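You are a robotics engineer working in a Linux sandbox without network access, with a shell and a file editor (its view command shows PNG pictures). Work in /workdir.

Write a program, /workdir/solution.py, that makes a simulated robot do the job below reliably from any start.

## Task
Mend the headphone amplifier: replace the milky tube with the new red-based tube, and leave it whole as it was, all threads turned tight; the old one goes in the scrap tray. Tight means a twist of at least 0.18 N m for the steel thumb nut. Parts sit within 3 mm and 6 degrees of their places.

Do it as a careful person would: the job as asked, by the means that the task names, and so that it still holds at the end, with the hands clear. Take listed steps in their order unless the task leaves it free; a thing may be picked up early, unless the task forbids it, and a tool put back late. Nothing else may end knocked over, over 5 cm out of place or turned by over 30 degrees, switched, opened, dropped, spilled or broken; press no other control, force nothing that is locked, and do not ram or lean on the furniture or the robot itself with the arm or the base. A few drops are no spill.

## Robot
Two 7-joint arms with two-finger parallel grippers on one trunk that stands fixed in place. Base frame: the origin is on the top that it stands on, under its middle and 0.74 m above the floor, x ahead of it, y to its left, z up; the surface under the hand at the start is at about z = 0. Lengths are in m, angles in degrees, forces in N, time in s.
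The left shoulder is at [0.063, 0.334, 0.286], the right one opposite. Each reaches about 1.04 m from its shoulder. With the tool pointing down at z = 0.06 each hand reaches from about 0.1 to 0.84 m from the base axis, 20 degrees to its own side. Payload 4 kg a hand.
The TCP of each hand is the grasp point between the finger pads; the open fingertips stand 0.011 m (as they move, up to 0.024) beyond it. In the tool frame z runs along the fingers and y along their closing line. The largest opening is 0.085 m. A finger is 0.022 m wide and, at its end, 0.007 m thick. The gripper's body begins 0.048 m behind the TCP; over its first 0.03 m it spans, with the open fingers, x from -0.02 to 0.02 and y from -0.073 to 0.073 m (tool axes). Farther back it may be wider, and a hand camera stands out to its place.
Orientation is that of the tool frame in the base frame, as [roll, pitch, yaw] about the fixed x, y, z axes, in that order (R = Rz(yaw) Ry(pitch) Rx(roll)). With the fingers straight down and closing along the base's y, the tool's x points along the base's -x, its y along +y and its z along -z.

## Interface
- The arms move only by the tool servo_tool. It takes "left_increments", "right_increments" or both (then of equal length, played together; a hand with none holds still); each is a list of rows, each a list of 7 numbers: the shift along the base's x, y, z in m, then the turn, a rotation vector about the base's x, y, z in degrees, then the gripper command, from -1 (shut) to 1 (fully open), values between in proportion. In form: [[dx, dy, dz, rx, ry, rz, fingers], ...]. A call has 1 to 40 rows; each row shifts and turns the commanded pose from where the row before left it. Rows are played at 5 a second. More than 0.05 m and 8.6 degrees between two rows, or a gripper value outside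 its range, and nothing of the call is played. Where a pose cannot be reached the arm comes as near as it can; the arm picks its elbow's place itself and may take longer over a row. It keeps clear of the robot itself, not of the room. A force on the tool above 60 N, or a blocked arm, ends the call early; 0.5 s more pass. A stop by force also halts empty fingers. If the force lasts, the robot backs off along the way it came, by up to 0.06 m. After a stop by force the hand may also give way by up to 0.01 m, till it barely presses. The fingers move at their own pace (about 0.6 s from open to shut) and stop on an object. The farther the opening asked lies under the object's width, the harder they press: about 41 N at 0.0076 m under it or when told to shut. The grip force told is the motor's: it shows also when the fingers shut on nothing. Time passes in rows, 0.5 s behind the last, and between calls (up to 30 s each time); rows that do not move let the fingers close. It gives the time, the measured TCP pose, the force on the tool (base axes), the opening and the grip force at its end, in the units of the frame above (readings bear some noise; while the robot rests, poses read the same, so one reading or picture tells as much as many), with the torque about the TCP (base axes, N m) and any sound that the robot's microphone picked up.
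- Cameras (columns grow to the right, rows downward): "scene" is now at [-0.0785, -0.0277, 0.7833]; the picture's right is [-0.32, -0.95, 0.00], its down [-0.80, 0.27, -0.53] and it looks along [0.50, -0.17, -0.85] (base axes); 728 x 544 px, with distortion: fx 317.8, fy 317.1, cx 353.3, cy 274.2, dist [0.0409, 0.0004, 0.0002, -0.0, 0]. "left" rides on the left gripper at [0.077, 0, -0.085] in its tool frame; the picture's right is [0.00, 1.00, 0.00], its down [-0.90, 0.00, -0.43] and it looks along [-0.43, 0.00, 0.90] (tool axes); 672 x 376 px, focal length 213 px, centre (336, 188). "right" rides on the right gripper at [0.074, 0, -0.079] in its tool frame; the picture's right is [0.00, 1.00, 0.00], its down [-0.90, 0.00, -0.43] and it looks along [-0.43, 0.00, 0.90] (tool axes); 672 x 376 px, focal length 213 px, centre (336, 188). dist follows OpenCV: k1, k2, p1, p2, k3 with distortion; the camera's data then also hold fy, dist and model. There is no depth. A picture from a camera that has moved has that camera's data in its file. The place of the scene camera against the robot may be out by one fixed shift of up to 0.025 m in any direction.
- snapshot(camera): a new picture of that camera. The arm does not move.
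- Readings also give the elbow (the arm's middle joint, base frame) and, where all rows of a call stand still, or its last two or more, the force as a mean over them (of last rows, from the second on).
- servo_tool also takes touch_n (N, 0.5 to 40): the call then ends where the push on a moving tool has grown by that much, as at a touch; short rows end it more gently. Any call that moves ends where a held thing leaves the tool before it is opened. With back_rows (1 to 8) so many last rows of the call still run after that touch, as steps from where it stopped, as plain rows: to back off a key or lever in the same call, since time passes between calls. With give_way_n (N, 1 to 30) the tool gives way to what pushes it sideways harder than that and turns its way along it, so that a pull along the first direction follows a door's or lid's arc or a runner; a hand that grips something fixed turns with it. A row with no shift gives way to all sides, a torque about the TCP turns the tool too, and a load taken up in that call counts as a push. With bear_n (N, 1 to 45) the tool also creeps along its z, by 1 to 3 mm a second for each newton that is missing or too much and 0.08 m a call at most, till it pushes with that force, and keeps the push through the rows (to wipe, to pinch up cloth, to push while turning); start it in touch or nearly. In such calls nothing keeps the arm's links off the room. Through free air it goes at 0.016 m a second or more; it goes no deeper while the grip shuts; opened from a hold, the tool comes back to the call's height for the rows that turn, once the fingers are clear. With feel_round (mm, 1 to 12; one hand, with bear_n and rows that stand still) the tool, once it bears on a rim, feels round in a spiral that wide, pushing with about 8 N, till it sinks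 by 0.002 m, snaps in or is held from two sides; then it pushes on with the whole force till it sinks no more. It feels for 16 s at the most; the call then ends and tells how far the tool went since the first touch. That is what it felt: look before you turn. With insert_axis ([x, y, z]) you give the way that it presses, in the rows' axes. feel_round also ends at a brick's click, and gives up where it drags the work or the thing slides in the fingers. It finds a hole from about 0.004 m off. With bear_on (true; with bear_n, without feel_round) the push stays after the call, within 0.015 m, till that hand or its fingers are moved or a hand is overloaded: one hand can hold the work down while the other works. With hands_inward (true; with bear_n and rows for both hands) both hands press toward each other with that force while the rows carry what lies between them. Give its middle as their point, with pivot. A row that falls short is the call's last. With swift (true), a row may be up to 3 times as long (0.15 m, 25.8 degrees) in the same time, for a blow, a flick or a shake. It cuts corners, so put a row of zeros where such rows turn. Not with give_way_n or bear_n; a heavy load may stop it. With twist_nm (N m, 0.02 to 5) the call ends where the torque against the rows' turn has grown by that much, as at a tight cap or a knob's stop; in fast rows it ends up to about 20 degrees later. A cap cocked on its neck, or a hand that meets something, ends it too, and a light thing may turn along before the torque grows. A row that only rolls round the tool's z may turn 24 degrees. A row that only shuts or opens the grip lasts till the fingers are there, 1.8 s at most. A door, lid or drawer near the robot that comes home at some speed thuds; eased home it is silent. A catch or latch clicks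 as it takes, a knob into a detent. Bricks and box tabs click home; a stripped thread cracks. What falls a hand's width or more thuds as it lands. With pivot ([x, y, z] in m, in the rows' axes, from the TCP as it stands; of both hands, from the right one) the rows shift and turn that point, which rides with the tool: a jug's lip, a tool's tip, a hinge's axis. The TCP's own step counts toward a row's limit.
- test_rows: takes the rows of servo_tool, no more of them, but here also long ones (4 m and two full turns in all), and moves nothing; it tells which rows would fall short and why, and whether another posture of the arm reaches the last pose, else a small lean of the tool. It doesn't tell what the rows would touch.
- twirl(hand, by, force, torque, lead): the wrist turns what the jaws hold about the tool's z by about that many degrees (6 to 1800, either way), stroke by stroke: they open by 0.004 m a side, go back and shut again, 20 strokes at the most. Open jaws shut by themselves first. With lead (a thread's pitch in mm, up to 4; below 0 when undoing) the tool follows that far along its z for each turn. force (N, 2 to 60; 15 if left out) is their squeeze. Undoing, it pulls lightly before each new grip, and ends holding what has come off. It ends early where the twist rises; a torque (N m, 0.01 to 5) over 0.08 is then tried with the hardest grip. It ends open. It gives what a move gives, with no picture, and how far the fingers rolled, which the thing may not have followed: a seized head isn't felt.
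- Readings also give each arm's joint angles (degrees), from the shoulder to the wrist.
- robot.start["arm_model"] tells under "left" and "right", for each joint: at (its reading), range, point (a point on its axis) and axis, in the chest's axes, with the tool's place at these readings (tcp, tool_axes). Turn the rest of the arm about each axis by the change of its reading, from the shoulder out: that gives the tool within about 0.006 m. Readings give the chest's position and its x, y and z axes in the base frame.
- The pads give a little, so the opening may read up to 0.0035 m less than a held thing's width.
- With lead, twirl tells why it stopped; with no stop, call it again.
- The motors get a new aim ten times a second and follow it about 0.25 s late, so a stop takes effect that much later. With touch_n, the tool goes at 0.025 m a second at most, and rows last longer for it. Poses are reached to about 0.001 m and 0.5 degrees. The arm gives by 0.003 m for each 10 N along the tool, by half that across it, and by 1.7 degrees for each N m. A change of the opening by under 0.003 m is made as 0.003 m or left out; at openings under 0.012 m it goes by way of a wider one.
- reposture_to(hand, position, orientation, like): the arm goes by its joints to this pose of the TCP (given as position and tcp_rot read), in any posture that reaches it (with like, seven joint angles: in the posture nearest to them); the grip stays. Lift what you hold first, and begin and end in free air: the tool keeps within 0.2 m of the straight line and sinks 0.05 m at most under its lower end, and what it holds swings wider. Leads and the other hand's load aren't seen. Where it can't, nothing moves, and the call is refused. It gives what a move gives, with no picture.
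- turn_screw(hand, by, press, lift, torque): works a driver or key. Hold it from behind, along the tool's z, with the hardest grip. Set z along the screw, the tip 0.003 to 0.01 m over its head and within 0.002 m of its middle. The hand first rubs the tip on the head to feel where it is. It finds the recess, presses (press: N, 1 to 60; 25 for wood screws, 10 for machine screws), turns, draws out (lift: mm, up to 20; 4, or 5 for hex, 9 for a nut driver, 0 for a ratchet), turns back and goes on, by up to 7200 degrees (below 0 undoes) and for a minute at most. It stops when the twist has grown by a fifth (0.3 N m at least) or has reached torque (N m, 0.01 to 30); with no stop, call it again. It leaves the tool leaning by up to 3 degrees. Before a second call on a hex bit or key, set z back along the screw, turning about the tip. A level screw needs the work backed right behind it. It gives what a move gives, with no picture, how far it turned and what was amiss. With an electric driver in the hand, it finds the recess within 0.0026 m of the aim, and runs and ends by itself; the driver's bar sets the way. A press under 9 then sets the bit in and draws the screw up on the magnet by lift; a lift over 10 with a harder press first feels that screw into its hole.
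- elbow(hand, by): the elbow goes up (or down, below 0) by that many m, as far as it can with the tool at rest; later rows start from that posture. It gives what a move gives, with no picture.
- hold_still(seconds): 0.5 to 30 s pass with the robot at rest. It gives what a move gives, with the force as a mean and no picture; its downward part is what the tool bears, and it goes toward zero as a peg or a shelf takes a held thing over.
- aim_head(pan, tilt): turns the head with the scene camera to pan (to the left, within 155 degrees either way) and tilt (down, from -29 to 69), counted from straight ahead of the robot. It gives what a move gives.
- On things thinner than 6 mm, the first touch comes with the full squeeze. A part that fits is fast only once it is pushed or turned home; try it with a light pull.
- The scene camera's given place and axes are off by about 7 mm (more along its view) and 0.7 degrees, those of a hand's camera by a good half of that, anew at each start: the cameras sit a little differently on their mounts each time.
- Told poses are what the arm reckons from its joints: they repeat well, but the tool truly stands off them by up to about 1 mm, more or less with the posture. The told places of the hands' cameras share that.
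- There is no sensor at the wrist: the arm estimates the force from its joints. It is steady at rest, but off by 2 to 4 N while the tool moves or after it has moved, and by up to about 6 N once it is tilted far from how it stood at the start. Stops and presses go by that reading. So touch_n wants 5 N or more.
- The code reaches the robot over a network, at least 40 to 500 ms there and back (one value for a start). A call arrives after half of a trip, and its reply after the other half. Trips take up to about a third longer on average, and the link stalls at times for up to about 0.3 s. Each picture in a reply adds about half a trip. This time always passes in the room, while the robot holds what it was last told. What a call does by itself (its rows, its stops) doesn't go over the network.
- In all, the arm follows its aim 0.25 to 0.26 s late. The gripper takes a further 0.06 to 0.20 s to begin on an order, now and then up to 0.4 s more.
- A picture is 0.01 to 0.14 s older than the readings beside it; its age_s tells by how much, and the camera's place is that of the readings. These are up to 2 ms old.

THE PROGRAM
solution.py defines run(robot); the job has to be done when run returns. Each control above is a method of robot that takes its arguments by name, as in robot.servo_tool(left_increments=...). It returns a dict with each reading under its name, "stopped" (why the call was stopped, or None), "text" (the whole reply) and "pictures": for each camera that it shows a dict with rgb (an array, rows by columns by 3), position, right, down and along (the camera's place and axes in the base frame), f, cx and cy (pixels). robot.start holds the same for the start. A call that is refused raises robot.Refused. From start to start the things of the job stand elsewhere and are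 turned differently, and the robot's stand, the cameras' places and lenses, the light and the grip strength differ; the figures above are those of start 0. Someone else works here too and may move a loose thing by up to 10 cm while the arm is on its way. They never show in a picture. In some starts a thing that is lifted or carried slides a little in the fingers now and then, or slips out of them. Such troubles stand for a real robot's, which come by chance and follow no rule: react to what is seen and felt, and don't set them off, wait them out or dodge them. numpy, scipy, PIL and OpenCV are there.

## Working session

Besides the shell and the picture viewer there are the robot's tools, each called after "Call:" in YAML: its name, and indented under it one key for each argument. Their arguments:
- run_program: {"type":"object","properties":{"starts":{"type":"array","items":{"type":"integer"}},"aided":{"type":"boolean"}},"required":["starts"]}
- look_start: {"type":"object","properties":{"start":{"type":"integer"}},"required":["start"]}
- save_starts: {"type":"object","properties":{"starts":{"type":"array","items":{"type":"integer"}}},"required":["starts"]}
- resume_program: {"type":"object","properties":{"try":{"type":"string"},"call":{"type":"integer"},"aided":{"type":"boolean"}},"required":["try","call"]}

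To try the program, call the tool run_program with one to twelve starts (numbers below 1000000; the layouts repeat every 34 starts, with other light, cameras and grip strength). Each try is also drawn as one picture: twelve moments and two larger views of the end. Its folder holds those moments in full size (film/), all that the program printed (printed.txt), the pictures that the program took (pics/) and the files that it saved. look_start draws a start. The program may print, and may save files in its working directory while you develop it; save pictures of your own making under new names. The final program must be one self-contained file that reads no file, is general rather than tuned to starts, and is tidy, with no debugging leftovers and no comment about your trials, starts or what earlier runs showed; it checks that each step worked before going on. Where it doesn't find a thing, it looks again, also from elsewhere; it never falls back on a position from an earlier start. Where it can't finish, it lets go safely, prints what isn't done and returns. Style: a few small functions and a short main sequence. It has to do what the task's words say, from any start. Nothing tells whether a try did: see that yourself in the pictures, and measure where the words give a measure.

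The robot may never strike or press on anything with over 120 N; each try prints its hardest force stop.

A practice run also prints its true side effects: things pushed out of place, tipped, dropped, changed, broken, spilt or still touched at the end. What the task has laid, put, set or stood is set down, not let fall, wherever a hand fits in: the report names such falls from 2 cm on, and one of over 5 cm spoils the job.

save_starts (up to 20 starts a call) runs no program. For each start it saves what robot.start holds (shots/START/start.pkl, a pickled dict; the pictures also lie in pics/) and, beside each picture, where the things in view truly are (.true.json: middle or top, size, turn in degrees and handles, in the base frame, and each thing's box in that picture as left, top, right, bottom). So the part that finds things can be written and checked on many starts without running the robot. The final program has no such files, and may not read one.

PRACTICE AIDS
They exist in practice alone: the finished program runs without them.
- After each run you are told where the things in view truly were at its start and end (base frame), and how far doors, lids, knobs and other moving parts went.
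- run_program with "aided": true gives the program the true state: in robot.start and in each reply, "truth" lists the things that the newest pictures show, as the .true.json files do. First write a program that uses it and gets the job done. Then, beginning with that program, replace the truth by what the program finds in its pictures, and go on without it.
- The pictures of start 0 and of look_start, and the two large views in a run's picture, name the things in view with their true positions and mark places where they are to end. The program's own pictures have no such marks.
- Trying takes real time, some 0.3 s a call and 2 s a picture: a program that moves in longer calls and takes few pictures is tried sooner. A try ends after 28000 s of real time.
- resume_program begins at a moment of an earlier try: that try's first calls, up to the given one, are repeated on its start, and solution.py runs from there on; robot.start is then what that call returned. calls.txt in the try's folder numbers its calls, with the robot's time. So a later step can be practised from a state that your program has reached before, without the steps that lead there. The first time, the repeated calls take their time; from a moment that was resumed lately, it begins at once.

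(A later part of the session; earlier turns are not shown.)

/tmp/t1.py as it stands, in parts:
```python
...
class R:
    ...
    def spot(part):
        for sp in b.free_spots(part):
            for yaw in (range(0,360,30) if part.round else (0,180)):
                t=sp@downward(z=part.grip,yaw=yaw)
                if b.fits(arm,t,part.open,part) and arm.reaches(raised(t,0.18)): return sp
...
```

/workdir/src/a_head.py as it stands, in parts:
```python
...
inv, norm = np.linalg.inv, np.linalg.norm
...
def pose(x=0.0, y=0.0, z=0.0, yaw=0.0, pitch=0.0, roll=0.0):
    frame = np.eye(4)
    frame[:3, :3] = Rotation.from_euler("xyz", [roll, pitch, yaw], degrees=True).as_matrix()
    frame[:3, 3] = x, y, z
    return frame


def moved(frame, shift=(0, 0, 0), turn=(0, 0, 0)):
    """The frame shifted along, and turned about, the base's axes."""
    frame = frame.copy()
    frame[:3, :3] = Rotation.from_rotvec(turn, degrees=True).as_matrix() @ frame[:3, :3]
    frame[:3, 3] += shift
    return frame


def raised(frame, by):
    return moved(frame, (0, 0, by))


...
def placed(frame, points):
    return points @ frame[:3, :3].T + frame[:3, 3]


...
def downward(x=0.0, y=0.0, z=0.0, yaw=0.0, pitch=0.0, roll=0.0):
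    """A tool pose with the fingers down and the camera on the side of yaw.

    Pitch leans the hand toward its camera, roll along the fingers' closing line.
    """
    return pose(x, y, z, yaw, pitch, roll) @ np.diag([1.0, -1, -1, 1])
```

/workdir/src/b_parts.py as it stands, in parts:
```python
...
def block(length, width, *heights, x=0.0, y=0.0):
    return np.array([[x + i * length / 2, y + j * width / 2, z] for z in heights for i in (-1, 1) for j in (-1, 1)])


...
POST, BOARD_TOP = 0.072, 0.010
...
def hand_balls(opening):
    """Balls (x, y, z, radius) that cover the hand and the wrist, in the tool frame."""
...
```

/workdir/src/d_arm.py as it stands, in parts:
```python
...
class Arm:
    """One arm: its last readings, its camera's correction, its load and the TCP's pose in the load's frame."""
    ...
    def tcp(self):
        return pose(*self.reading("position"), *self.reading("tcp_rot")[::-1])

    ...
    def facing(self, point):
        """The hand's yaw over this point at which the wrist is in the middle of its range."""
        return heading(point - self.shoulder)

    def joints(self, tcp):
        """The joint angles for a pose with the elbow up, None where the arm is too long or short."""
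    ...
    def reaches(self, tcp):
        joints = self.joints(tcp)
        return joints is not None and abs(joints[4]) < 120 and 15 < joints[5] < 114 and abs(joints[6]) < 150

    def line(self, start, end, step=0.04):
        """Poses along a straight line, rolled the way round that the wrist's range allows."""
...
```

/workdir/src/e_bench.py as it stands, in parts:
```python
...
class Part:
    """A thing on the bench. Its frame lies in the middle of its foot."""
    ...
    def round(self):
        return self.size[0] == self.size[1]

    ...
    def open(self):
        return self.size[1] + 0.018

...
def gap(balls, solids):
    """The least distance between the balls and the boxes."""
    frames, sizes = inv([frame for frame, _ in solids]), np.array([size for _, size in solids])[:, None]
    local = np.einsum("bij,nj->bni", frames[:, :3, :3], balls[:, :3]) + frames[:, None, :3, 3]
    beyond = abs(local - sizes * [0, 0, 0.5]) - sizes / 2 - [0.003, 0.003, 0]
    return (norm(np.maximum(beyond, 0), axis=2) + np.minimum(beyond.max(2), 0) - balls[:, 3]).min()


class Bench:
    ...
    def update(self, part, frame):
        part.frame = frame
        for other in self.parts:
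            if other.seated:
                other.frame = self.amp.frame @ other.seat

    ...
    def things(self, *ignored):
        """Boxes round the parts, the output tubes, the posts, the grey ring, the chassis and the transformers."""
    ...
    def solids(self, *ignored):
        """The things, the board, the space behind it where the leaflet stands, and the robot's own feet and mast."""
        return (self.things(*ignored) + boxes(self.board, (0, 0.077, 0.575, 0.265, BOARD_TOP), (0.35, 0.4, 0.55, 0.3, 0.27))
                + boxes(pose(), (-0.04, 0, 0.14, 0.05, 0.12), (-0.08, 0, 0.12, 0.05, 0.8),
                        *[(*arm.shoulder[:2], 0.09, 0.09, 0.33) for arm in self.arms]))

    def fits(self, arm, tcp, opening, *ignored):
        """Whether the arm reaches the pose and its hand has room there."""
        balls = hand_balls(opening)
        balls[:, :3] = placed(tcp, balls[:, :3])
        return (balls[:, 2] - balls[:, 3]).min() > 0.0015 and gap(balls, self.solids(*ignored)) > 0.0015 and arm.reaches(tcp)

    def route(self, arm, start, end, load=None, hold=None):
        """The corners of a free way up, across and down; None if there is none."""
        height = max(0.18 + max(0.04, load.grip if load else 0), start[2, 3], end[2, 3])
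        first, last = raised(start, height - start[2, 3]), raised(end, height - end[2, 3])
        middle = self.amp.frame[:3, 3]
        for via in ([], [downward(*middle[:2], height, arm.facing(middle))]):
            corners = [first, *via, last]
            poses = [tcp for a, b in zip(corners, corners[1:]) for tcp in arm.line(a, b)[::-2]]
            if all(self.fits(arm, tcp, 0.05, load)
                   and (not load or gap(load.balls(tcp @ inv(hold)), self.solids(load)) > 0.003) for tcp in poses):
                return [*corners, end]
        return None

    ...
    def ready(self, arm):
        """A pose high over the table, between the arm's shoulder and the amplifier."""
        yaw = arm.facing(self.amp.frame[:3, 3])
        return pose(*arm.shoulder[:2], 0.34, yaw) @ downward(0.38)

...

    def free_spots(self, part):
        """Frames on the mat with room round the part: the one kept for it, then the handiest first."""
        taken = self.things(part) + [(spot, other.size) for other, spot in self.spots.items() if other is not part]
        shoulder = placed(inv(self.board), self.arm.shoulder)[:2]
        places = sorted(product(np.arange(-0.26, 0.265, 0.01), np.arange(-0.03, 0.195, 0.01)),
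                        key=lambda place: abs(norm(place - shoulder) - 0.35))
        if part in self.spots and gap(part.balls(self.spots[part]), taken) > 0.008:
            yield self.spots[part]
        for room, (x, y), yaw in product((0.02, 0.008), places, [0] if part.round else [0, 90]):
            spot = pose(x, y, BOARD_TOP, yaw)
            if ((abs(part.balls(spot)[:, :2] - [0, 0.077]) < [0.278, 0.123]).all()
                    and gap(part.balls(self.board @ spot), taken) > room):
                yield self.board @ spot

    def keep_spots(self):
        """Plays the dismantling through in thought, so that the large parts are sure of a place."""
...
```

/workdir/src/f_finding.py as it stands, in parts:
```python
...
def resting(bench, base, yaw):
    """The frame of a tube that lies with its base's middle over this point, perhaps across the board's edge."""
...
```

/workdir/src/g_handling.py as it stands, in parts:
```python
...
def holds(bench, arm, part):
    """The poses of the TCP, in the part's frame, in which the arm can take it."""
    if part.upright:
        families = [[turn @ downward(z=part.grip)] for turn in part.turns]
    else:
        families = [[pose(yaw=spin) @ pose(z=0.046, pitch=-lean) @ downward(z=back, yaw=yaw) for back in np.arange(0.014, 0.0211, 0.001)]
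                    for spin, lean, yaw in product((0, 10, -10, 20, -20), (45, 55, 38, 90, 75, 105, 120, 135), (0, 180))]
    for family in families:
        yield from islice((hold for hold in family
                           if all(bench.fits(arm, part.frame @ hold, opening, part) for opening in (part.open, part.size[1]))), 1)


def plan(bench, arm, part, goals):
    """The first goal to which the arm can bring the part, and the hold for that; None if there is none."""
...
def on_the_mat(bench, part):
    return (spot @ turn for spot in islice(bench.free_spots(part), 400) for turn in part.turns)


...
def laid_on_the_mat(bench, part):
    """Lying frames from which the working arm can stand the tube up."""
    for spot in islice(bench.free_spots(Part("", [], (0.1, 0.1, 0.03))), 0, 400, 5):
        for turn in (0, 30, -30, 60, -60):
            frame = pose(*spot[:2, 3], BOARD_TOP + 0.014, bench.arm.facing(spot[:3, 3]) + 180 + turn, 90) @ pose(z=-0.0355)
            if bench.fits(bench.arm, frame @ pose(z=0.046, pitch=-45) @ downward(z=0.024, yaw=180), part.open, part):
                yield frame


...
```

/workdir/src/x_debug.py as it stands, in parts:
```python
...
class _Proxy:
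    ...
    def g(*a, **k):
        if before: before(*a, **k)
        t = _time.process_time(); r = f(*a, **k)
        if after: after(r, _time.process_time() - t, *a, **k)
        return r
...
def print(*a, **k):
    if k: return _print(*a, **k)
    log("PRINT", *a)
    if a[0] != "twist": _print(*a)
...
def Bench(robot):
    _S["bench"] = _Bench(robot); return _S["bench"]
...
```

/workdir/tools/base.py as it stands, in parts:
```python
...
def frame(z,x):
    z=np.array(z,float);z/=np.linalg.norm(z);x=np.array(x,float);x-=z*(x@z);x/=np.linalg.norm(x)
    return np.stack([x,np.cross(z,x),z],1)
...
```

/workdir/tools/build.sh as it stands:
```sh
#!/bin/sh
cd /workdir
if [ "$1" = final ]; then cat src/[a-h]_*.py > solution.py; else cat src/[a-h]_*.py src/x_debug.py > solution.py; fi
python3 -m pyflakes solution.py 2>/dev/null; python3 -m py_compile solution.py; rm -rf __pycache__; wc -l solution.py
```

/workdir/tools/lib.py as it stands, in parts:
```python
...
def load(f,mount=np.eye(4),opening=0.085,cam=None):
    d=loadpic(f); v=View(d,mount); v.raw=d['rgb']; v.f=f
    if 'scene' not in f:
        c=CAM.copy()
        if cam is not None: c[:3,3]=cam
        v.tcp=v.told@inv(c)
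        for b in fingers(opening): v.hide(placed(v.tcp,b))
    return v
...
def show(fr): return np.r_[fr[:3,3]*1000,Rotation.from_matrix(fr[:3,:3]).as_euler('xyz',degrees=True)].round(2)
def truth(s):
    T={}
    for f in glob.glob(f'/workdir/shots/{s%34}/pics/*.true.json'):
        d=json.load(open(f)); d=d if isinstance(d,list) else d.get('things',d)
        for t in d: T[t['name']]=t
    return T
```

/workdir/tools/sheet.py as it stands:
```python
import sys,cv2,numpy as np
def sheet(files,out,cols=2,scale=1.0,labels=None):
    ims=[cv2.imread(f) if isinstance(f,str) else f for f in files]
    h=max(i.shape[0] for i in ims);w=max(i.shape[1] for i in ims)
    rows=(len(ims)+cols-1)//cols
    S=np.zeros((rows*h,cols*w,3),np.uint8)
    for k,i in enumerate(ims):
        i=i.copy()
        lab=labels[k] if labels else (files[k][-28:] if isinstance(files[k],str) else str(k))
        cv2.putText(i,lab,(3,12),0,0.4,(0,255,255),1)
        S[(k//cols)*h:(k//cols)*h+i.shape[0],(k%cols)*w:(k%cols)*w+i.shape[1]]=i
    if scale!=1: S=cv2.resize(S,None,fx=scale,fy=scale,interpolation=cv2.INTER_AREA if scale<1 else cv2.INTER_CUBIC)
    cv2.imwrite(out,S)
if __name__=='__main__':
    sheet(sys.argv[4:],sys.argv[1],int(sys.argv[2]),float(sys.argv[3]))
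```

```bash
cd /workdir; cat runs/023_start0/log.txt | cut -c1-220
```

```text
[17 43] survey [ 365.5 -129.4    0.     0.     0.   134.8] [  3.2  -1.  -16.3  -0.6   0.    0.5] 0.81
[17 43]      lying 0.74 [ 196.  -129.5   15.7 -180.    87.7  -47.8] head -93 err [ 2.6 -2.5  0.2] yaw 110.0 tilt 92/92
[17 43] FIND new tube
[21 49]      standing new tube sup 0.33 [ 189.6 -127.3    0.     0.     0.  -134.8] err [ 7.4 26.9 21.5] yaw 23.0 tilt 92/0 cpu 0.1
[21 49]      lying 0.76 [ 195.2 -132.3   15.7 -180.    87.7  -56.8] head -102 err [-0.3 -0.4  0.2] yaw 101.0 tilt 92/92
[21 49] STAND_UP new tube
[21 49]   plan right new tube None cpu 4.1
[21 49]   plan right new tube None cpu 0.8
[21 49]   plan left new tube None cpu 0.8
[21 49] PRINT Not done: the new tube could not be stood up
```

```bash
cd /workdir && cat > tools/offline.py <<'E'
exec(open('/workdir/tools/lib.py').read())
import pickle
class R:
    def __init__(s,k): s.start=pickle.load(open(f'/workdir/shots/{k}/start.pkl','rb'))
Arm.can_follow=lambda s,c: True
Bench.use=lambda s,a: None
def tube_truth(k):
    t=truth(k).get('red-based tube')
    return t
def mk(k,noise=0):
    T=truth(k); b=Bench(R(k)); c=T['tube cage']; n=np.random.randn(3)*noise
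    b.board=pose(c['centre'][0]+n[0]*0.001,c['centre'][1]+n[1]*0.001,0,c['yaw']+n[2]*0.3); b.update(b.amp,b.board)
    b.tray.frame=b.board@pose(-0.218,-0.008,0.01)
    b.arm=min(b.arms,key=lambda a:abs(norm((b.board[:3,3]-a.shoulder)[:2])-0.44)); return b,T
def draw_map(b,extra=[]):
    im=np.full((420,760,3),255,np.uint8); f=lambda p:(placed(inv(b.board),p)[:,:2]*[1000,-1000]+[380,280]).astype(np.int32)
    for fr,s in b.solids()+extra:
        cv2.polylines(im,[cv2.convexHull(f(placed(fr,block(*s[:2],0,s[2]))))],True,(0,0,0) if s[2]>0.011 else (200,0,0))
    return im
E
cat > /tmp/t2.py <<'E'
exec(open('/workdir/tools/offline.py').read())
b,T=mk(0); b.keep_spots(); print({p.name:show(inv(b.board)@s) for p,s in b.spots.items()})
b.new.frame=b.board@pose(0.1952,-0.1323,0.0157,-56.8,87.7,-180)
arm=b.arm
H=list(holds(b,arm,b.new)); print(len(H))
for h in H[:12]:
    t=b.new.frame@h; print(show(h),show(t),arm.joints(t).round(),b.route(arm,b.ready(arm),t) is not None)
for k in range(34): print(k,tube_truth(k))
E
python3 /tmp/t2.py
```

```text
{'cage': array([170.,  50.,  10.,   0.,   0.,  90.]), 'new tube': array([-150.,   90.,   10.,    0.,    0.,    0.]), 'retainer bar': array([-190.,  140.,   10.,    0.,    0.,    0.]), 'shield': array([250.,  60.,  10.,   0.,   0.,   0.])}
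16
[-14.   0.  46.   0.  90.   0.] [ 312.01   57.04   27.84 -180.     -2.3    78.2 ] [ 56.  42.   0. 105.  -2.  31.  23.] True
[-13.52   0.    42.38   0.    75.     0.  ] [312.75  60.6   27.51 180.    12.7   78.2 ] [60. 49.  0. 89.  5. 54. 15.] True
[-13.86   0.    38.     0.    60.     0.  ] [313.64  64.87  28.02 180.    27.7   78.2 ] [62. 59.  0. 70.  8. 78. 13.] False
[-12.02   0.    33.98   0.    45.     0.  ] [314.48  68.87  26.35 180.    42.7   78.2 ] [ 64.  73.   0.  47.  10. 102.  13.] False
[-14.77  -2.6   46.   -10.    90.     0.  ] [309.45  57.54  28.61 170.    -2.3   78.2 ] [ 63.  41.   0. 109.  20.  27.  -3.] True
[-16.17  -2.85  41.6    0.    75.    10.  ] [310.1   61.84  30.19 169.76  12.47  75.56] [66. 48.  0. 92. 16. 52.  0.] True
[-16.2   -2.86  36.5    0.    60.    10.  ] [311.13  66.83  30.43 168.75  27.21  72.6 ] [67. 58.  0. 73. 14. 76.  2.] False
[-14.77   2.6   46.    10.    90.     0.  ] [ 314.55   56.47   28.61 -170.     -2.3    78.2 ] [ 50.  44.   0. 101. -16.  39.  41.] True
[-16.17   2.85  41.6    0.    75.   -10.  ] [ 315.68   60.67   30.19 -169.76   12.47   80.84] [54. 51.  0. 84. -4. 61. 28.] True
[-16.2    2.86  36.5    0.    60.   -10.  ] [ 316.73   65.66   30.43 -168.75   27.21   83.8 ] [58. 61.  0. 65.  1. 83. 23.] False
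[ -17.85   -6.5    46.   -160.    -90.      0.  ] [ 305.62   58.21   31.69 -160.      2.3  -101.8 ] [ 71.  41.   0. 111.  43.  29. 149.] False
[-17.85  -6.5   46.   -20.    90.     0.  ] [305.62  58.21  31.69 160.    -2.3   78.2 ] [ 71.  41.   0. 111.  43.  29. -31.] True
0 {'name': 'red-based tube', 'centre': [0.315, 0.068, 0.014], 'size': [0.029, 0.029, 0.071], 'yaw': -23.0, 'tilt': 92, 'foot_top_z': [-0.004, 0.032]}
1 {'name': 'red-based tube', 'centre': [0.197, -0.302, 0.024], 'size': [0.029, 0.029, 0.071], 'yaw': 46.0, 'tilt': 92, 'foot_top_z': [0.004, 0.044]}
2 {'name': 'red-based tube', 'centre': [0.139, -0.001, 0.014], 'size': [0.029, 0.029, 0.071], 'yaw': -43.0, 'tilt': 92, 'foot_top_z': [-0.006, 0.034], 'box': [139, 10, 181, 52]}
3 {'name': 'red-based tube', 'centre': [0.087, -0.117, 0.014], 'size': [0.029, 0.029, 0.071], 'yaw': 140.0, 'tilt': 92, 'foot_top_z': [-0.004, 0.032]}
4 {'name': 'red-based tube', 'centre': [0.326, 0.056, 0.014], 'size': [0.029, 0.029, 0.071], 'yaw': 32.0, 'tilt': 92, 'foot_top_z': [-0.003, 0.031], 'box': [338, 37, 380, 57]}
5 None
6 {'name': 'red-based tube', 'centre': [0.153, -0.272, 0.024], 'size': [0.029, 0.029, 0.071], 'yaw': -12.0, 'tilt': 92, 'foot_top_z': [0.006, 0.042]}
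7 {'name': 'red-based tube', 'centre': [0.325, 0.055, 0.014], 'size': [0.029, 0.029, 0.071], 'yaw': -40.0, 'tilt': 92, 'foot_top_z': [-0.004, 0.032], 'box': [364, 34, 404, 67]}
8 {'name': 'red-based tube', 'centre': [0.3, 0.051, 0.018], 'size': [0.029, 0.029, 0.071], 'yaw': -2.0, 'tilt': 102, 'foot_top_z': [-0.005, 0.042]}
9 {'name': 'red-based tube', 'centre': [0.122, -0.243, 0.021], 'size': [0.029, 0.029, 0.071], 'yaw': 140.0, 'tilt': 108, 'foot_top_z': [-0.009, 0.051]}
10 {'name': 'red-based tube', 'centre': [0.074, -0.073, 0.014], 'size': [0.029, 0.029, 0.071], 'yaw': -141.0, 'tilt': 92, 'foot_top_z': [-0.008, 0.036]}
11 {'name': 'red-based tube', 'centre': [0.216, -0.37, 0.024], 'size': [0.029, 0.029, 0.071], 'yaw': -70.0, 'tilt': 92, 'foot_top_z': [0.006, 0.042]}
12 {'name': 'red-based tube', 'centre': [0.191, -0.301, 0.024], 'size': [0.029, 0.029, 0.071], 'yaw': -2.0, 'tilt': 92, 'foot_top_z': [0.008, 0.04]}
13 {'name': 'red-based tube', 'centre': [0.28, 0.097, 0.014], 'size': [0.029, 0.029, 0.071], 'yaw': -97.0, 'tilt': 92, 'foot_top_z': [-0.004, 0.032], 'box': [384, 2, 400, 50]}
14 {'name': 'red-based tube', 'centre': [0.072, -0.226, 0.014], 'size': [0.029, 0.029, 0.071], 'yaw': -111.0, 'tilt': 92, 'foot_top_z': [-0.006, 0.034]}
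15 {'name': 'red-based tube', 'centre': [0.205, 0.041, 0.024], 'size': [0.029, 0.029, 0.071], 'yaw': 134.0, 'tilt': 92, 'foot_top_z': [0.003, 0.045], 'box': [102, 10, 142, 53]}
16 {'name': 'red-based tube', 'centre': [0.169, -0.298, 0.024], 'size': [0.029, 0.029, 0.071], 'yaw': 6.0, 'tilt': 92, 'foot_top_z': [0.008, 0.04]}
17 {'name': 'red-based tube', 'centre': [0.042, -0.167, 0.014], 'size': [0.029, 0.029, 0.071], 'yaw': -23.0, 'tilt': 92, 'foot_top_z': [-0.002, 0.031]}
18 {'name': 'red-based tube', 'centre': [0.129, -0.488, 0.014], 'size': [0.029, 0.029, 0.071], 'yaw': -117.0, 'tilt': 92, 'foot_top_z': [-0.005, 0.033]}
19 {'name': 'red-based tube', 'centre': [0.303, 0.068, 0.014], 'size': [0.029, 0.029, 0.071], 'yaw': 12.0, 'tilt': 92, 'foot_top_z': [-0.007, 0.035], 'box': [359, 21, 402, 48]}
20 {'name': 'red-based tube', 'centre': [0.24, 0.038, 0.024], 'size': [0.029, 0.029, 0.071], 'yaw': 144.0, 'tilt': 92, 'foot_top_z': [0.006, 0.042]}
21 {'name': 'red-based tube', 'centre': [0.14, 0.017, 0.014], 'size': [0.029, 0.029, 0.071], 'yaw': 91.0, 'tilt': 92, 'foot_top_z': [-0.004, 0.032]}
22 {'name': 'red-based tube', 'centre': [0.081, -0.186, 0.014], 'size': [0.029, 0.029, 0.071], 'yaw': 83.0, 'tilt': 92, 'foot_top_z': [-0.004, 0.032]}
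23 {'name': 'red-based tube', 'centre': [0.234, -0.263, 0.024], 'size': [0.029, 0.029, 0.071], 'yaw': 13.0, 'tilt': 92, 'foot_top_z': [0.008, 0.04], 'box': [136, 0, 163, 26]}
24 {'name': 'red-based tube', 'centre': [0.141, -0.248, 0.024], 'size': [0.029, 0.029, 0.071], 'yaw': -157.0, 'tilt': 92, 'foot_top_z': [0.006, 0.042]}
25 {'name': 'red-based tube', 'centre': [0.309, 0.055, 0.014], 'size': [0.029, 0.029, 0.071], 'yaw': -173.0, 'tilt': 92, 'foot_top_z': [-0.004, 0.032]}
26 {'name': 'red-based tube', 'centre': [0.173, -0.459, 0.014], 'size': [0.029, 0.029, 0.071], 'yaw': 95.0, 'tilt': 92, 'foot_top_z': [-0.006, 0.035]}
27 {'name': 'red-based tube', 'centre': [0.092, -0.202, 0.014], 'size': [0.029, 0.029, 0.071], 'yaw': -178.0, 'tilt': 92, 'foot_top_z': [-0.007, 0.035]}
28 {'name': 'red-based tube', 'centre': [0.267, 0.1, 0.014], 'size': [0.029, 0.029, 0.071], 'yaw': 51.0, 'tilt': 92, 'foot_top_z': [-0.004, 0.032]}
29 {'name': 'red-based tube', 'centre': [0.08, -0.219, 0.014], 'size': [0.029, 0.029, 0.071], 'yaw': -118.0, 'tilt': 92, 'foot_top_z': [-0.006, 0.034]}
30 {'name': 'red-based tube', 'centre': [0.084, -0.238, 0.014], 'size': [0.029, 0.029, 0.071], 'yaw': 25.0, 'tilt': 92, 'foot_top_z': [-0.004, 0.032]}
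31 {'name': 'red-based tube', 'centre': [0.191, -0.249, 0.024], 'size': [0.029, 0.029, 0.071], 'yaw': 62.0, 'tilt': 92, 'foot_top_z': [0.006, 0.042]}
32 {'name': 'red-based tube', 'centre': [0.207, -0.248, 0.024], 'size': [0.029, 0.029, 0.071], 'yaw': 170.0, 'tilt': 92, 'foot_top_z': [0.006, 0.042]}
33 {'name': 'red-based tube', 'centre': [0.22, -0.366, 0.024], 'size': [0.029, 0.029, 0.071], 'yaw': 174.0, 'tilt': 93, 'foot_top_z': [0.006, 0.042]}<sys>:0: UserWarning: Gimbal lock detected. Setting third angle to zero since it is not possible to uniquely determine all angles.
```

```bash
cd /workdir && python3 - <<'E'
s=open('src/e_bench.py').read()
a=s.index('        height = max(0.18'); b=s.index('            poses = [tcp for a, b')
s=s[:a]+'''        high, middle = 0.18 + max(0.04, load.grip if load else 0), self.amp.frame[:3, 3]
        for height, via in product((high, 0.13), ([], [downward(*middle[:2], high, arm.facing(middle))])):
            first, last = (raised(tcp, max(height - tcp[2, 3], 0)) for tcp in (start, end))
            corners = [first, *via, last]
'''+s[b:]
s=s.replace("            if all(self.fits(arm, tcp, 0.05, load)\n","            if all(self.fits(arm, tcp, 0.05, load)\n").replace("poses = [tcp for a, b in zip(corners, corners[1:]) for tcp in arm.line(a, b)[::-2]]","poses = (tcp for a, b in zip(corners, corners[1:]) for tcp in arm.line(a, b)[::-1])")
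open('src/e_bench.py','w').write(s)
s=open('src/g_handling.py').read()
s=s.replace("for turn in (0, 30, -30, 60, -60):","for turn in (90, -90, 60, -60, 120, -120):").replace("bench.arm.facing(spot[:3, 3]) + 180 + turn","bench.arm.facing(spot[:3, 3]) + turn")
open('src/g_handling.py','w').write(s)
E
cat > /tmp/t2.py <<'E'
exec(open('/workdir/tools/offline.py').read())
import warnings; warnings.simplefilter('ignore')
for k in map(int,sys.argv[1:]):
    b,T=mk(k); b.keep_spots(); t=tube_truth(k) or dict(centre=[0.121,-0.508,0.014]); out=[]; t0=time.time()
    for h in range(0,360,45):
        base=placed(pose(*t['centre'],h),np.array([-0.0175,0,0])); b.new.frame=resting(b,base,h); res='--'
        for i,(arm,goals) in enumerate([(b.arm,on_the_mat),(b.arm,laid_on_the_mat),([a for a in b.arms if a is not b.arm][0],laid_on_the_mat)]):
            f=plan(b,arm,b.new,goals(b,b.new))
            if f:
                res='SLO'[i]+'%d'%round(np.degrees(np.arccos(-f[1][2,2])))
                if i:
                    b.new.frame=f[0]; g=plan(b,b.arm,b.new,on_the_mat(b,b.new)); res+='+' if g else '!'
                break
        out.append(res)
    print(k,t['centre'],out,round(time.time()-t0),flush=True)
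E
(python3 /tmp/t2.py 0 1 2 3 5 9 10 11 > /tmp/o1 &  python3 /tmp/t2.py 14 17 18 20 26 30 15 24 >/tmp/o2; wait; cat /tmp/o1 /tmp/o2)
```

```text
0 [0.315, 0.068, 0.014] ['S55', '--', '--', 'S55', 'S55', '--', '--', 'S55'] 80
1 [0.197, -0.302, 0.024] ['S75', 'S55', '--', '--', '--', '--', '--', '--'] 41
2 [0.139, -0.001, 0.014] ['S55', '--', 'S55', 'S55', '--', '--', '--', 'S55'] 46
3 [0.087, -0.117, 0.014] ['--', '--', '--', '--', 'S55', 'S55', '--', '--'] 27
5 [0.121, -0.508, 0.014] ['--', 'S38', '--', '--', '--', '--', '--', '--'] 10
9 [0.122, -0.243, 0.021] ['--', '--', '--', '--', '--', '--', '--', '--'] 14
10 [0.074, -0.073, 0.014] ['S55', 'S55', '--', '--', '--', '--', '--', '--'] 29
11 [0.216, -0.37, 0.024] ['--', 'S55', '--', '--', '--', '--', '--', '--'] 30
14 [0.072, -0.226, 0.014] ['--', '--', '--', 'S55', '--', '--', '--', '--'] 14
17 [0.042, -0.167, 0.014] ['--', '--', '--', '--', 'S55', 'S55', '--', '--'] 40
18 [0.129, -0.488, 0.014] ['--', 'S45', '--', '--', '--', '--', '--', '--'] 13
20 [0.24, 0.038, 0.024] ['S55', 'S45', '--', '--', '--', '--', '--', '--'] 36
26 [0.173, -0.459, 0.014] ['--', 'S55', 'S55', '--', '--', '--', '--', '--'] 21
30 [0.084, -0.238, 0.014] ['--', '--', '--', 'S55', '--', '--', '--', '--'] 10
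15 [0.205, 0.041, 0.024] ['--', '--', '--', 'S45', '--', '--', '--', '--'] 42
24 [0.141, -0.248, 0.024] ['--', '--', '--', '--', '--', '--', '--', '--'] 21
```

```bash
cd /workdir && python3 - <<'E'
s=open('src/e_bench.py').read()
s=s.replace('''    def free_spots(self, part):
        """Frames on the mat with room round the part: the one kept for it, then the handiest first."""
        taken = self.things(part) + [(spot, other.size) for other, spot in self.spots.items() if other is not part]
''','''    def free_spots(self, part, for_long=True):
        """Frames on the mat with room round the part: the one kept for it, then the handiest first."""
        taken = self.things(part) + [(spot, other.size) for other, spot in self.spots.items() if for_long and other is not part]
''')
open('src/e_bench.py','w').write(s)
s=open('src/g_handling.py').read()
s=s.replace('''islice(bench.free_spots(Part("", [], (0.1, 0.1, 0.03))), 0, 400, 5)''','''islice(bench.free_spots(Part("room", [], (0.08, 0.08, 0.03)), False), 0, 400, 5)''')
open('src/g_handling.py','w').write(s)
s=open('src/a_head.py').read()
s=s.replace('''    frame = np.eye(4)
    frame[:3, :3] = Rotation.from_euler("xyz", [roll, pitch, yaw], degrees=True).as_matrix()
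    frame[:3, 3] = x, y, z
    return frame
''','''    frame = np.eye(4)
    if yaw or pitch or roll:
        frame[:3, :3] = Rotation.from_euler("xyz", [roll, pitch, yaw], degrees=True).as_matrix()
    frame[:3, 3] = x, y, z
    return frame
''').replace('''    frame[:3, :3] = Rotation.from_rotvec(turn, degrees=True).as_matrix() @ frame[:3, :3]''','''    frame[:3, :3] = cv2.Rodrigues(np.radians(turn))[0] @ frame[:3, :3]''')
open('src/a_head.py','w').write(s)
s=open('/tmp/t2.py').read()
s=s.replace("                break","                res+=str((placed(inv(b.board),(g if i and g else f)[0][:3,3])[:2]*100).round().astype(int).tolist()).replace(' ','')\n                break")
open('/tmp/t2.py','w').write(s)
E
(python3 /tmp/t2.py 0 1 2 3 5 9 10 11 > /tmp/o1 &  python3 /tmp/t2.py 14 17 18 20 26 30 15 24 >/tmp/o2; wait; cat /tmp/o1 /tmp/o2)
```

```text
0 [0.315, 0.068, 0.014] ['S55[-15,9]', '--', '--', 'S55[-15,9]', 'S55[-15,9]', '--', '--', 'S55[-15,9]'] 74
1 [0.197, -0.302, 0.024] ['S75[-2,15]', 'S55[-15,9]', '--', '--', '--', '--', '--', '--'] 50
2 [0.139, -0.001, 0.014] ['S55[26,5]', '--', 'S55[-22,10]', 'S55[26,5]', '--', '--', '--', 'S55[26,18]'] 56
3 [0.087, -0.117, 0.014] ['--', '--', '--', '--', 'S55[-15,9]', 'S55[21,11]', '--', '--'] 36
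5 [0.121, -0.508, 0.014] ['--', 'S38[-15,9]', '--', '--', '--', '--', '--', '--'] 10
9 [0.122, -0.243, 0.021] ['--', '--', '--', '--', '--', '--', '--', '--'] 14
10 [0.074, -0.073, 0.014] ['S55[26,17]', 'S55[26,17]', '--', '--', '--', '--', '--', '--'] 28
11 [0.216, -0.37, 0.024] ['--', 'S55[-15,9]', '--', '--', '--', '--', '--', '--'] 25
14 [0.072, -0.226, 0.014] ['--', '--', '--', 'S55[-15,9]', '--', '--', '--', '--'] 12
17 [0.042, -0.167, 0.014] ['--', '--', '--', '--', 'S55[-15,9]', 'S55[21,11]', '--', '--'] 40
18 [0.129, -0.488, 0.014] ['--', 'S45[-15,9]', '--', '--', '--', '--', '--', '--'] 16
20 [0.24, 0.038, 0.024] ['S55[24,5]', 'S45[-25,8]', '--', '--', '--', '--', '--', '--'] 53
26 [0.173, -0.459, 0.014] ['--', 'S55[-15,9]', 'S55[-15,9]', '--', '--', '--', '--', '--'] 30
30 [0.084, -0.238, 0.014] ['--', '--', '--', 'S55[-15,9]', '--', '--', '--', '--'] 12
15 [0.205, 0.041, 0.024] ['L90+[26,5]', 'L90+[26,5]', '--', 'S45[26,17]', 'L75+[26,5]', 'L90+[26,5]', '--', '--'] 55
24 [0.141, -0.248, 0.024] ['--', '--', '--', '--', '--', '--', '--', '--'] 17
```

```bash
cd /workdir && cat > /tmp/t3.py <<'E'
exec(open('/workdir/tools/offline.py').read())
import warnings; warnings.simplefilter('ignore')
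for k in (0,24,2):
    b,T=mk(k); b.keep_spots(); t=tube_truth(k); h=45
    base=placed(pose(*t['centre'],h),np.array([-0.0175,0,0])); b.new.frame=resting(b,base,h)
    print(len(list(b.free_spots(Part("room", [], (0.08, 0.08, 0.03)), False))))
    G=list(laid_on_the_mat(b,b.new)); print(k,len(G),[show(inv(b.board)@g) for g in G[:3]])
    arm=b.arm
    H=list(holds(b,arm,b.new)); print(len(H))
    for h in H[:5]:
        t=b.new.frame@h; print(show(h),show(t),arm.joints(t).round(),b.route(arm,b.ready(arm),t) is not None, [(b.fits(arm,g@h,0.044,b.new),b.route(arm,t,g@h,b.new,h) is not None) for g in G[:3]])
E
python3 /tmp/t3.py
```

```text
196
0 0 []
19
[-13.93   0.    55.75 180.   -55.     0.  ] [330.05  83.05  27.34 180.    37.29  45.  ] [54. 72.  0. 46. -5. 99. -8.] True []
[-14.   0.  46. 180. -90.   0.] [323.16  76.16  27.81 180.     2.29  45.  ] [ 57.  45.   0.  96.  -1.  41. -11.] True []
[-13.52   0.    49.62 180.   -75.     0.  ] [325.7   78.7   27.19 180.    17.29  45.  ] [55. 54.  0. 77. -3. 66. -8.] True []
[-13.52   0.    42.38   0.   -75.   180.  ] [320.58  73.58  27.48 180.   -12.71  45.  ] [ 59.  40.   0. 113.  12.  15. -25.] True []
[-16.94  -2.99  58.05 180.   -55.    10.  ] [ 333.86   82.64   30.27 -167.51   36.67   52.13] [ 50.  71.   0.  47. -11.  99.   0.] True []
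191
24 0 []
0
196
2 0 []
10
[-20.   0.  46. 180. -90.   0.] [147.33   7.33  33.8  180.     2.29  45.  ] [ 75.  34.   0. 123.  -3.  25. -27.] True []
[-17.12  -3.02  50.66 180.   -75.    10.  ] [ 152.67    8.4    30.74 -169.54   17.06   47.69] [ 62.  41.   0. 113. -22.  42.   2.] True []
[-14.77   2.6   46.   170.   -90.     0.  ] [145.34   9.02  28.58 170.     2.29  45.  ] [ 82.  38.   0. 117.  12.  33. -47.] True []
[-14.77   2.6   46.    10.    90.     0.  ] [ 145.34    9.02   28.58 -170.     -2.29 -135.  ] [ 82.  38.   0. 117.  12.  33. 133.] True []
[-17.12   3.02  50.66 180.   -75.   -10.  ] [148.4   12.67  30.74 169.54  17.06  42.31] [ 75.  44.   0. 104.  -0.  52. -31.] True []
```

```bash
cd /workdir && grep -E "^\[" runs/013_start0/printed.txt; cat > /tmp/t3.py <<'E'
exec(open('/workdir/tools/offline.py').read())
b,T=mk(1); arm=b.arm
print([(j['range']) for j in b.robot.start['arm_model']['left']['joints']] if 'joints' in b.robot.start['arm_model']['left'] else b.robot.start['arm_model']['left'])
for d in (0.33,0.45,0.6):
  for turn in range(0,181,30):
    fr=pose(0.06+d,0.33,0.024,turn,90)@pose(z=-0.0355); out=[]
    for lean in (45,55):
      for yaw in (180,0):
        j=arm.joints(fr@pose(z=0.046,pitch=-lean)@downward(z=0.019,yaw=yaw)); out.append(None if j is None else j[[1,3,4,5,6]].round())
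    print(d,turn,*out)
E
python3 /tmp/t3.py
```

```text
[ -3.0809  50.9272   0.     117.9407 -57.8714  50.1872 166.6305]
[31.8, 66.0, 66.0, 116.3, -72.5, 104.2, -175.1]
[-28.8, 47.5, -37.2, 117.3, -24.8, 40.2, -50.2]
[ 72.0107  11.4893   0.     104.7225  -0.      63.7881 -27.0107]
{'at': [32.6, 42.69, -8.45, 39.28, 5.75, 98.37, 141.99], 'range': [[-175.0, 175.0], [-126.0, 126.0], [-175.0, 175.0], [2.0, 145.0], [-175.0, 175.0], [-117.0, 117.0], [-175.0, 175.0]], 'point': [[0.06, 0.33, -0.1283], [0.0629, 0.3345, 0.0], [0.1865, 0.2631, 0.1547], [0.3027, 0.1813, 0.3099], [0.4613, 0.0494, 0.3407], [0.5438, -0.0153, 0.356], [0.5434, -0.0154, 0.1885]], 'axis': [[0.0, 0.0, -1.0], [0.5387, 0.8425, 0.0], [0.5712, -0.3653, 0.735], [0.6239, 0.7751, -0.0997], [0.7798, -0.6091, 0.1444], [0.6156, 0.788, -0.0005], [-0.0013, 0.0004, -1.0]], 'slides': [False, False, False, False, False, False, False], 'tcp': [0.5432, -0.0153, 0.0465], 'tool_axes': [[-1.0, -0.0002, 0.0013], [-0.0002, 1.0, 0.0004], [-0.0013, 0.0004, -1.0]]}
0.33 0 [  60.   78.    0.   86. -180.] [60. 78.  0. 86.  0.] [  53.   89.    0.   73. -180.] [53. 89.  0. 73.  0.]
0.33 30 [ 59.  83. -12.  82. 169.] [ 59.  83. -12.  82. -11.] [ 51.  93. -11.  70. 168.] [ 51.  93. -11.  70. -12.]
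0.33 60 [ 55.  96. -25.  71. 163.] [ 55.  96. -25.  71. -17.] [ 48. 103. -24.  60. 160.] [ 48. 103. -24.  60. -20.]
0.33 90 [ 50. 114. -43.  56. 164.] [ 50. 114. -43.  56. -16.] [ 43. 119. -43.  47. 159.] [ 43. 119. -43.  47. -21.]
0.33 120 [  47.  135.  -77.   44. -177.] [ 47. 135. -77.  44.   3.] [ 40. 137. -79.  35. 175.] [ 40. 137. -79.  35.  -5.]
0.33 150 None None None None
0.33 180 None None None None
0.45 0 [  76.   39.    0.  110. -180.] [ 76.  39.   0. 110.   0.] [  65.   57.    0.   93. -180.] [65. 57.  0. 93.  0.]
0.45 30 [ 72.  48. -14. 103. 163.] [ 72.  48. -14. 103. -17.] [ 63.  63. -12.  88. 163.] [ 63.  63. -12.  88. -17.]
0.45 60 [ 64.  69. -27.  85. 152.] [ 64.  69. -27.  85. -28.] [ 57.  78. -24.  74. 150.] [ 57.  78. -24.  74. -30.]
0.45 90 [ 55.  93. -43.  65. 149.] [ 55.  93. -43.  65. -31.] [ 50.  97. -39.  56. 143.] [ 50.  97. -39.  56. -37.]
0.45 120 [ 49. 118. -75.  47. 162.] [ 49. 118. -75.  47. -18.] [ 44. 118. -68.  38. 149.] [ 44. 118. -68.  38. -31.]
0.45 150 [  48.  140. -129.   50. -171.] [  48.  140. -129.   50.    9.] [  40.  136. -125.   32.  174.] [  40.  136. -125.   32.   -6.]
0.45 180 None None [  40.  144. -180.   39. -180.] [  40.  144. -180.   39.    0.]
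0.6 0 None None None None
0.6 30 None None None None
0.6 60 None None [ 80.  23. -25. 102. 134.] [ 80.  23. -25. 102. -46.]
0.6 90 [ 69.  57. -42.  79. 130.] [ 69.  57. -42.  79. -50.] [ 63.  62. -35.  71. 125.] [ 63.  62. -35.  71. -55.]
0.6 120 [ 56.  90. -65.  51. 135.] [ 56.  90. -65.  51. -45.] [ 53.  89. -53.  45. 120.] [ 53.  89. -53.  45. -60.]
0.6 150 [  50.  114. -117.   36.  159.] [  50.  114. -117.   36.  -21.] [ 46. 108. -94.  23. 131.] [ 46. 108. -94.  23. -49.]
0.6 180 [  48.  124. -180.   37.  180.] [  48.  124. -180.   37.   -0.] [  44.  116. -180.   15.  180.] [  44.  116. -180.   15.   -0.]
```

```bash
cd /workdir && sed -i 's/abs(joints\[6\]) < 150/abs(joints[6]) < 158/' src/d_arm.py && python3 - <<'E'
s=open('/workdir/src/g_handling.py').read()
s=s.replace("pose(z=0.046, pitch=-45) @ downward(z=0.024, yaw=180)","pose(z=0.046, pitch=-50) @ downward(z=0.02)").replace("for turn in (90, -90, 60, -60, 120, -120):","for turn in (90, -90, 60, -60, 30, -30, 0):")
s=s.replace("(45, 55, 38, 90, 75, 105, 120, 135)","(50, 58, 42, 90, 75, 105, 120, 135)")
open('/workdir/src/g_handling.py','w').write(s)
E
(python3 /tmp/t2.py 0 1 2 3 5 9 10 11 > /tmp/o1 &  python3 /tmp/t2.py 14 17 18 20 26 30 15 24 >/tmp/o2; wait; cat /tmp/o1 /tmp/o2)
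```

```text
0 [0.315, 0.068, 0.014] ['S50[-15,9]', 'S58[-20,8]', 'S58[-15,9]', 'S50[-15,9]', 'S58[-15,9]', 'L90+[-15,9]', 'L90+[-15,9]', 'S58[-15,9]'] 27
1 [0.197, -0.302, 0.024] ['S75[24,8]', 'S58[-15,9]', 'L90+[-15,9]', 'L90+[-15,9]', 'L105+[-15,9]', 'L105+[-15,9]', 'L105+[-15,9]', 'S75[2,15]'] 30
2 [0.139, -0.001, 0.014] ['S50[26,5]', '--', 'S58[25,5]', 'S58[26,5]', '--', '--', '--', 'S50[26,5]'] 48
3 [0.087, -0.117, 0.014] ['L105+[-15,9]', 'L105+[-15,9]', 'L105+[-15,9]', 'L90+[-15,9]', 'S58[-15,9]', 'S42[-15,9]', 'L90+[-15,9]', 'L90+[-15,9]'] 28
5 [0.121, -0.508, 0.014] ['O75+[-15,9]', 'S50[21,8]', 'O105+[-15,9]', 'O120+[-15,9]', 'O120+[-15,9]', '--', 'O75+[-15,9]', 'O75+[-15,9]'] 15
9 [0.122, -0.243, 0.021] ['--', '--', '--', 'S58[-15,9]', '--', '--', '--', '--'] 7
10 [0.074, -0.073, 0.014] ['S50[26,5]', 'S58[26,5]', '--', '--', '--', '--', '--', '--'] 37
11 [0.216, -0.37, 0.024] ['S75[2,15]', 'S58[-15,9]', 'L90+[-15,9]', 'L90+[-15,9]', 'O120+[-15,9]', 'L120+[-15,9]', 'O75+[-15,9]', 'L105+[-15,9]'] 25
14 [0.072, -0.226, 0.014] ['--', 'L90+[-15,9]', 'L90+[-15,9]', 'S58[-15,9]', '--', '--', 'O120+[-15,9]', 'L105+[-15,9]'] 24
17 [0.042, -0.167, 0.014] ['L90+[-15,9]', 'L90+[-15,9]', 'L90+[-15,9]', 'S75[2,15]', 'S58[-15,9]', 'S58[-15,9]', 'L105+[-15,9]', 'L90+[-15,9]'] 36
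18 [0.129, -0.488, 0.014] ['O75+[-15,9]', 'S42[-15,9]', 'O105+[-15,9]', 'O120+[-15,9]', 'O105+[-15,9]', '--', 'O75+[-15,9]', 'O75+[-15,9]'] 18
20 [0.24, 0.038, 0.024] ['S50[24,5]', 'S42[26,5]', 'L90+[24,5]', 'L105+[24,5]', 'L105+[24,5]', 'L90+[24,5]', 'L90+[24,5]', 'L90+[24,5]'] 35
26 [0.173, -0.459, 0.014] ['L90+[-15,9]', 'S58[-15,9]', 'S58[-15,9]', 'L90+[-15,9]', 'O105+[-15,9]', 'L120+[-15,9]', 'L120+[-15,9]', 'O58+[-15,9]'] 23
30 [0.084, -0.238, 0.014] ['--', '--', '--', 'S58[-15,9]', '--', '--', '--', 'L105+[-15,9]'] 12
15 [0.205, 0.041, 0.024] ['--', '--', '--', 'S50[26,5]', 'S58[26,5]', '--', '--', '--'] 37
24 [0.141, -0.248, 0.024] ['--', '--', '--', '--', '--', '--', 'L90+[-15,9]', 'S75[2,15]'] 17
```

```bash
cd /workdir && cat > /tmp/t3.py <<'E'
exec(open('/workdir/tools/offline.py').read())
import warnings; warnings.simplefilter('ignore')
for k in (2,):
    b,T=mk(k); b.keep_spots(); t=tube_truth(k); h=45
    print({p.name:show(inv(b.board)@s) for p,s in b.spots.items()})
    base=placed(pose(*t['centre'],h),np.array([-0.0175,0,0])); b.new.frame=resting(b,base,h)
    print(len(list(b.free_spots(Part("room", [], (0.08, 0.08, 0.03)), False))))
    G=list(laid_on_the_mat(b,b.new)); print(k,len(G),[show(inv(b.board)@g) for g in G[:3]])
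    arm=b.arm
    H=list(holds(b,arm,b.new)); print(len(H))
    for h in H[:5]:
        t=b.new.frame@h; print(show(h),show(t),arm.joints(t).round(),b.route(arm,b.ready(arm),t) is not None, [(b.fits(arm,g@h,0.044,b.new),b.route(arm,t,g@h,b.new,h) is not None) for g in G[:3]])
    for sp in islice(b.free_spots(Part("room", [], (0.08, 0.08, 0.03)), False),0,400,20):
        for turn in (90,-90,0):
            frame = pose(*sp[:2, 3], BOARD_TOP + 0.014, arm.facing(sp[:3, 3]) + turn, 90) @ pose(z=-0.0355); t=frame @ pose(z=0.046, pitch=-50) @ downward(z=0.02)
            balls=hand_balls(0.044); balls[:,:3]=placed(t,balls[:,:3]); g=[gap(balls,[s]) for s in b.solids(b.new)]; 
            print(show(inv(b.board)@sp)[:2],turn,np.argmin(g),round(min(g),4),np.argmin([gap(x[None],b.solids(b.new)) for x in balls]),arm.reaches(t))
E
python3 /tmp/t3.py
```

```text
{'cage': array([170.,  50.,  10.,   0.,   0.,  90.]), 'new tube': array([260.,  50.,  10.,   0.,   0.,   0.]), 'retainer bar': array([ 40., 190.,  10.,   0.,   0.,   0.]), 'shield': array([250., 110.,  10.,   0.,   0.,   0.])}
196
2 0 []
11
[-20.   0.  46. 180. -90.   0.] [147.33   7.33  33.8  180.     2.29  45.  ] [ 75.  34.   0. 123.  -3.  25. -27.] True []
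[-20.   0.  46.   0.  90.   0.] [ 147.33    7.33   33.8  -180.     -2.29 -135.  ] [ 75.  34.   0. 123.  -3.  25. 153.] True []
[-17.12  -3.02  50.66 180.   -75.    10.  ] [ 152.67    8.4    30.74 -169.54   17.06   47.69] [ 62.  41.   0. 113. -22.  42.   2.] True []
[-14.77   2.6   46.   170.   -90.     0.  ] [145.34   9.02  28.58 170.     2.29  45.  ] [ 82.  38.   0. 117.  12.  33. -47.] True []
[-14.77   2.6   46.    10.    90.     0.  ] [ 145.34    9.02   28.58 -170.     -2.29 -135.  ] [ 82.  38.   0. 117.  12.  33. 133.] True []
[230.  80.] 90 3 -0.032 13 True
[230.  80.] -90 15 -0.0532 17 True
[230.  80.] 0 15 -0.0165 17 True
[190.  90.] 90 3 -0.0416 13 True
[190.  90.] -90 15 -0.0532 17 True
[190.  90.] 0 13 -0.0103 28 True
[190. 130.] 90 3 -0.0414 13 True
[190. 130.] -90 15 -0.0833 16 True
[190. 130.] 0 15 -0.0476 13 False
[-200.  130.] 90 0 -0.0082 11 False
[-200.  130.] -90 14 0.0062 2 False
[-200.  130.] 0 14 0.0062 2 False
[220.  60.] 90 3 -0.0091 13 True
[220.  60.] -90 15 -0.0532 17 True
[220.  60.] 0 13 -0.0203 31 True
[200.  80.] 90 3 -0.0308 13 True
[200.  80.] -90 15 -0.0532 17 True
[200.  80.] 0 13 -0.0017 31 True
[180.  80.] 90 3 -0.0347 15 True
[180.  80.] -90 15 -0.0532 17 True
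[180.  80.] 0 13 -0.0202 28 True
[170. 100.] 90 3 -0.0508 13 True
[170. 100.] -90 15 -0.0609 16 True
[170. 100.] 0 13 -0.0303 28 True
[-170.  140.] 90 0 -0.0082 11 False
[-170.  140.] -90 14 0.0062 20 False
[-170.  140.] 0 14 0.0062 2 False
[-200.  150.] 90 0 -0.0082 11 False
[-200.  150.] -90 14 0.0062 2 False
[-200.  150.] 0 14 0.0062 2 False
```

```bash
cd /workdir && python3 - <<'E'
s=open('/workdir/src/g_handling.py').read()
s=s.replace("for turn in (90, -90, 60, -60, 30, -30, 0):","for turn in range(-135, 136, 15):")
open('/workdir/src/g_handling.py','w').write(s)
s=open('/workdir/src/x_debug.py').read()
s+='''
'''
open('/workdir/src/x_debug.py','w').write(s)
E
(python3 /tmp/t2.py 2 10 > /tmp/o1 &  python3 /tmp/t2.py 15 21 >/tmp/o2; wait; cat /tmp/o1 /tmp/o2); tools/build.sh
```

```text
2 [0.139, -0.001, 0.014] ['S50[26,5]', 'L90+[26,5]', 'S58[25,5]', 'S58[26,5]', 'L90+[26,5]', 'L90+[26,5]', 'L90+[26,5]', 'S50[26,5]'] 46
10 [0.074, -0.073, 0.014] ['S50[26,5]', 'S58[26,5]', 'L90+[26,5]', 'L105+[26,5]', 'L105+[26,5]', 'L105+[26,5]', 'L105+[26,5]', 'L90+[26,5]'] 28
15 [0.205, 0.041, 0.024] ['L90+[26,5]', 'L90+[26,5]', 'L90+[26,5]', 'S50[26,5]', 'S58[26,5]', 'L90+[26,5]', '--', 'L105+[26,5]'] 33
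21 [0.14, 0.017, 0.014] ['S50[26,5]', 'L90+[26,5]', 'S58[25,5]', 'S58[26,5]', 'L90+[26,5]', 'L90+[26,5]', 'L90+[26,5]', 'S58[26,5]'] 36
1097 solution.py
```

Call:
run_program:
  starts: [0]
  aided: true

```text
start 0: the program ran to its end; ended at 556 s after 351 calls; force stops 0; side effects: none; picture: runs/024_start0/film.png
truly, at the start (base frame, m): tube shield middle [0.366, -0.129, 0.097], turned 135.0 degrees; tube cage middle [0.366, -0.129, 0.105], turned 135.0 degrees; output tube middle [0.395, -0.159, 0.096], turned 135.0 degrees; output tube middle [0.336, -0.1, 0.096], turned 135.0 degrees; red-based tube middle [0.315, 0.068, 0.014], turned -23.0 degrees; steel thumb nut middle [0.416, -0.18, 0.158], turned 135.0 degrees; steel thumb nut middle [0.315, -0.078, 0.158], turned 135.0 degrees; scrap top [0.525, -0.278, 0.014], turned 135.0 degrees; headphone amplifier middle [0.343, -0.152, 0.085], turned 135.0 degrees; blue tape carton middle [0.279, -0.583, 0.009], turned 132.0 degrees; scrap tray middle [0.525, -0.278, 0.023], turned 135.0 degrees; red tape carton middle [0.389, -0.7, 0.009], turned 139.0 degrees; black project board middle [0.311, -0.184, 0.011], turned 135.0 degrees
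truly, at the end (base frame, m): tube shield middle [0.365, -0.128, 0.097], turned 135.0 degrees; retainer bar middle [0.365, -0.129, 0.142], turned 135.0 degrees; tube cage middle [0.211, -0.044, 0.056], turned -135.0 degrees; output tube middle [0.395, -0.158, 0.096], turned 135.0 degrees; output tube middle [0.335, -0.099, 0.096], turned 135.0 degrees; red-based tube middle [0.405, -0.37, 0.046], turned -54.0 degrees; steel thumb nut middle [0.407, -0.298, 0.018], turned -31.0 degrees; steel thumb nut middle [0.413, -0.433, 0.018], turned 143.0 degrees; scrap top [0.525, -0.278, 0.014], turned 135.0 degrees; headphone amplifier middle [0.342, -0.151, 0.085], turned 135.0 degrees; black project board middle [0.311, -0.184, 0.011], turned 135.0 degrees; amp leaflet middle [-0.19, -0.058, 0.133], turned 134.0 degrees; scrap tray middle [0.525, -0.278, 0.023], turned 135.0 degrees; yellow band t-shirt middle [-0.098, 0.206, 0.035], its own corners (two of the hem, then the upper outer ends) [[-0.037, 0.259, 0.002], [-0.079, 0.189, 0.001], [-0.18, 0.263, 0.001], [-0.003, 0.197, 0.003]], the middle of its top edge [-0.2, 0.178, 0.002], 18% lying open
solution.py:1074: UserWarning: Gimbal lock detected. Setting third angle to zero since it is not possible to uniquely determine all angles.
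  _wrap("plan", after=lambda r, dt, b, arm, part, goals: log("  plan", arm.side, part.name, None if r is None else (_loc(r[0]), _sh(r[1])), f"cpu {dt:.1f}"))
solution.py:1060: UserWarning: Gimbal lock detected. Setting third angle to zero since it is not possible to uniquely determine all angles.
  if after: after(r, _time.process_time() - t, *a, **k)
Not done: there is no way to move the retainer bar
end 351 556
```

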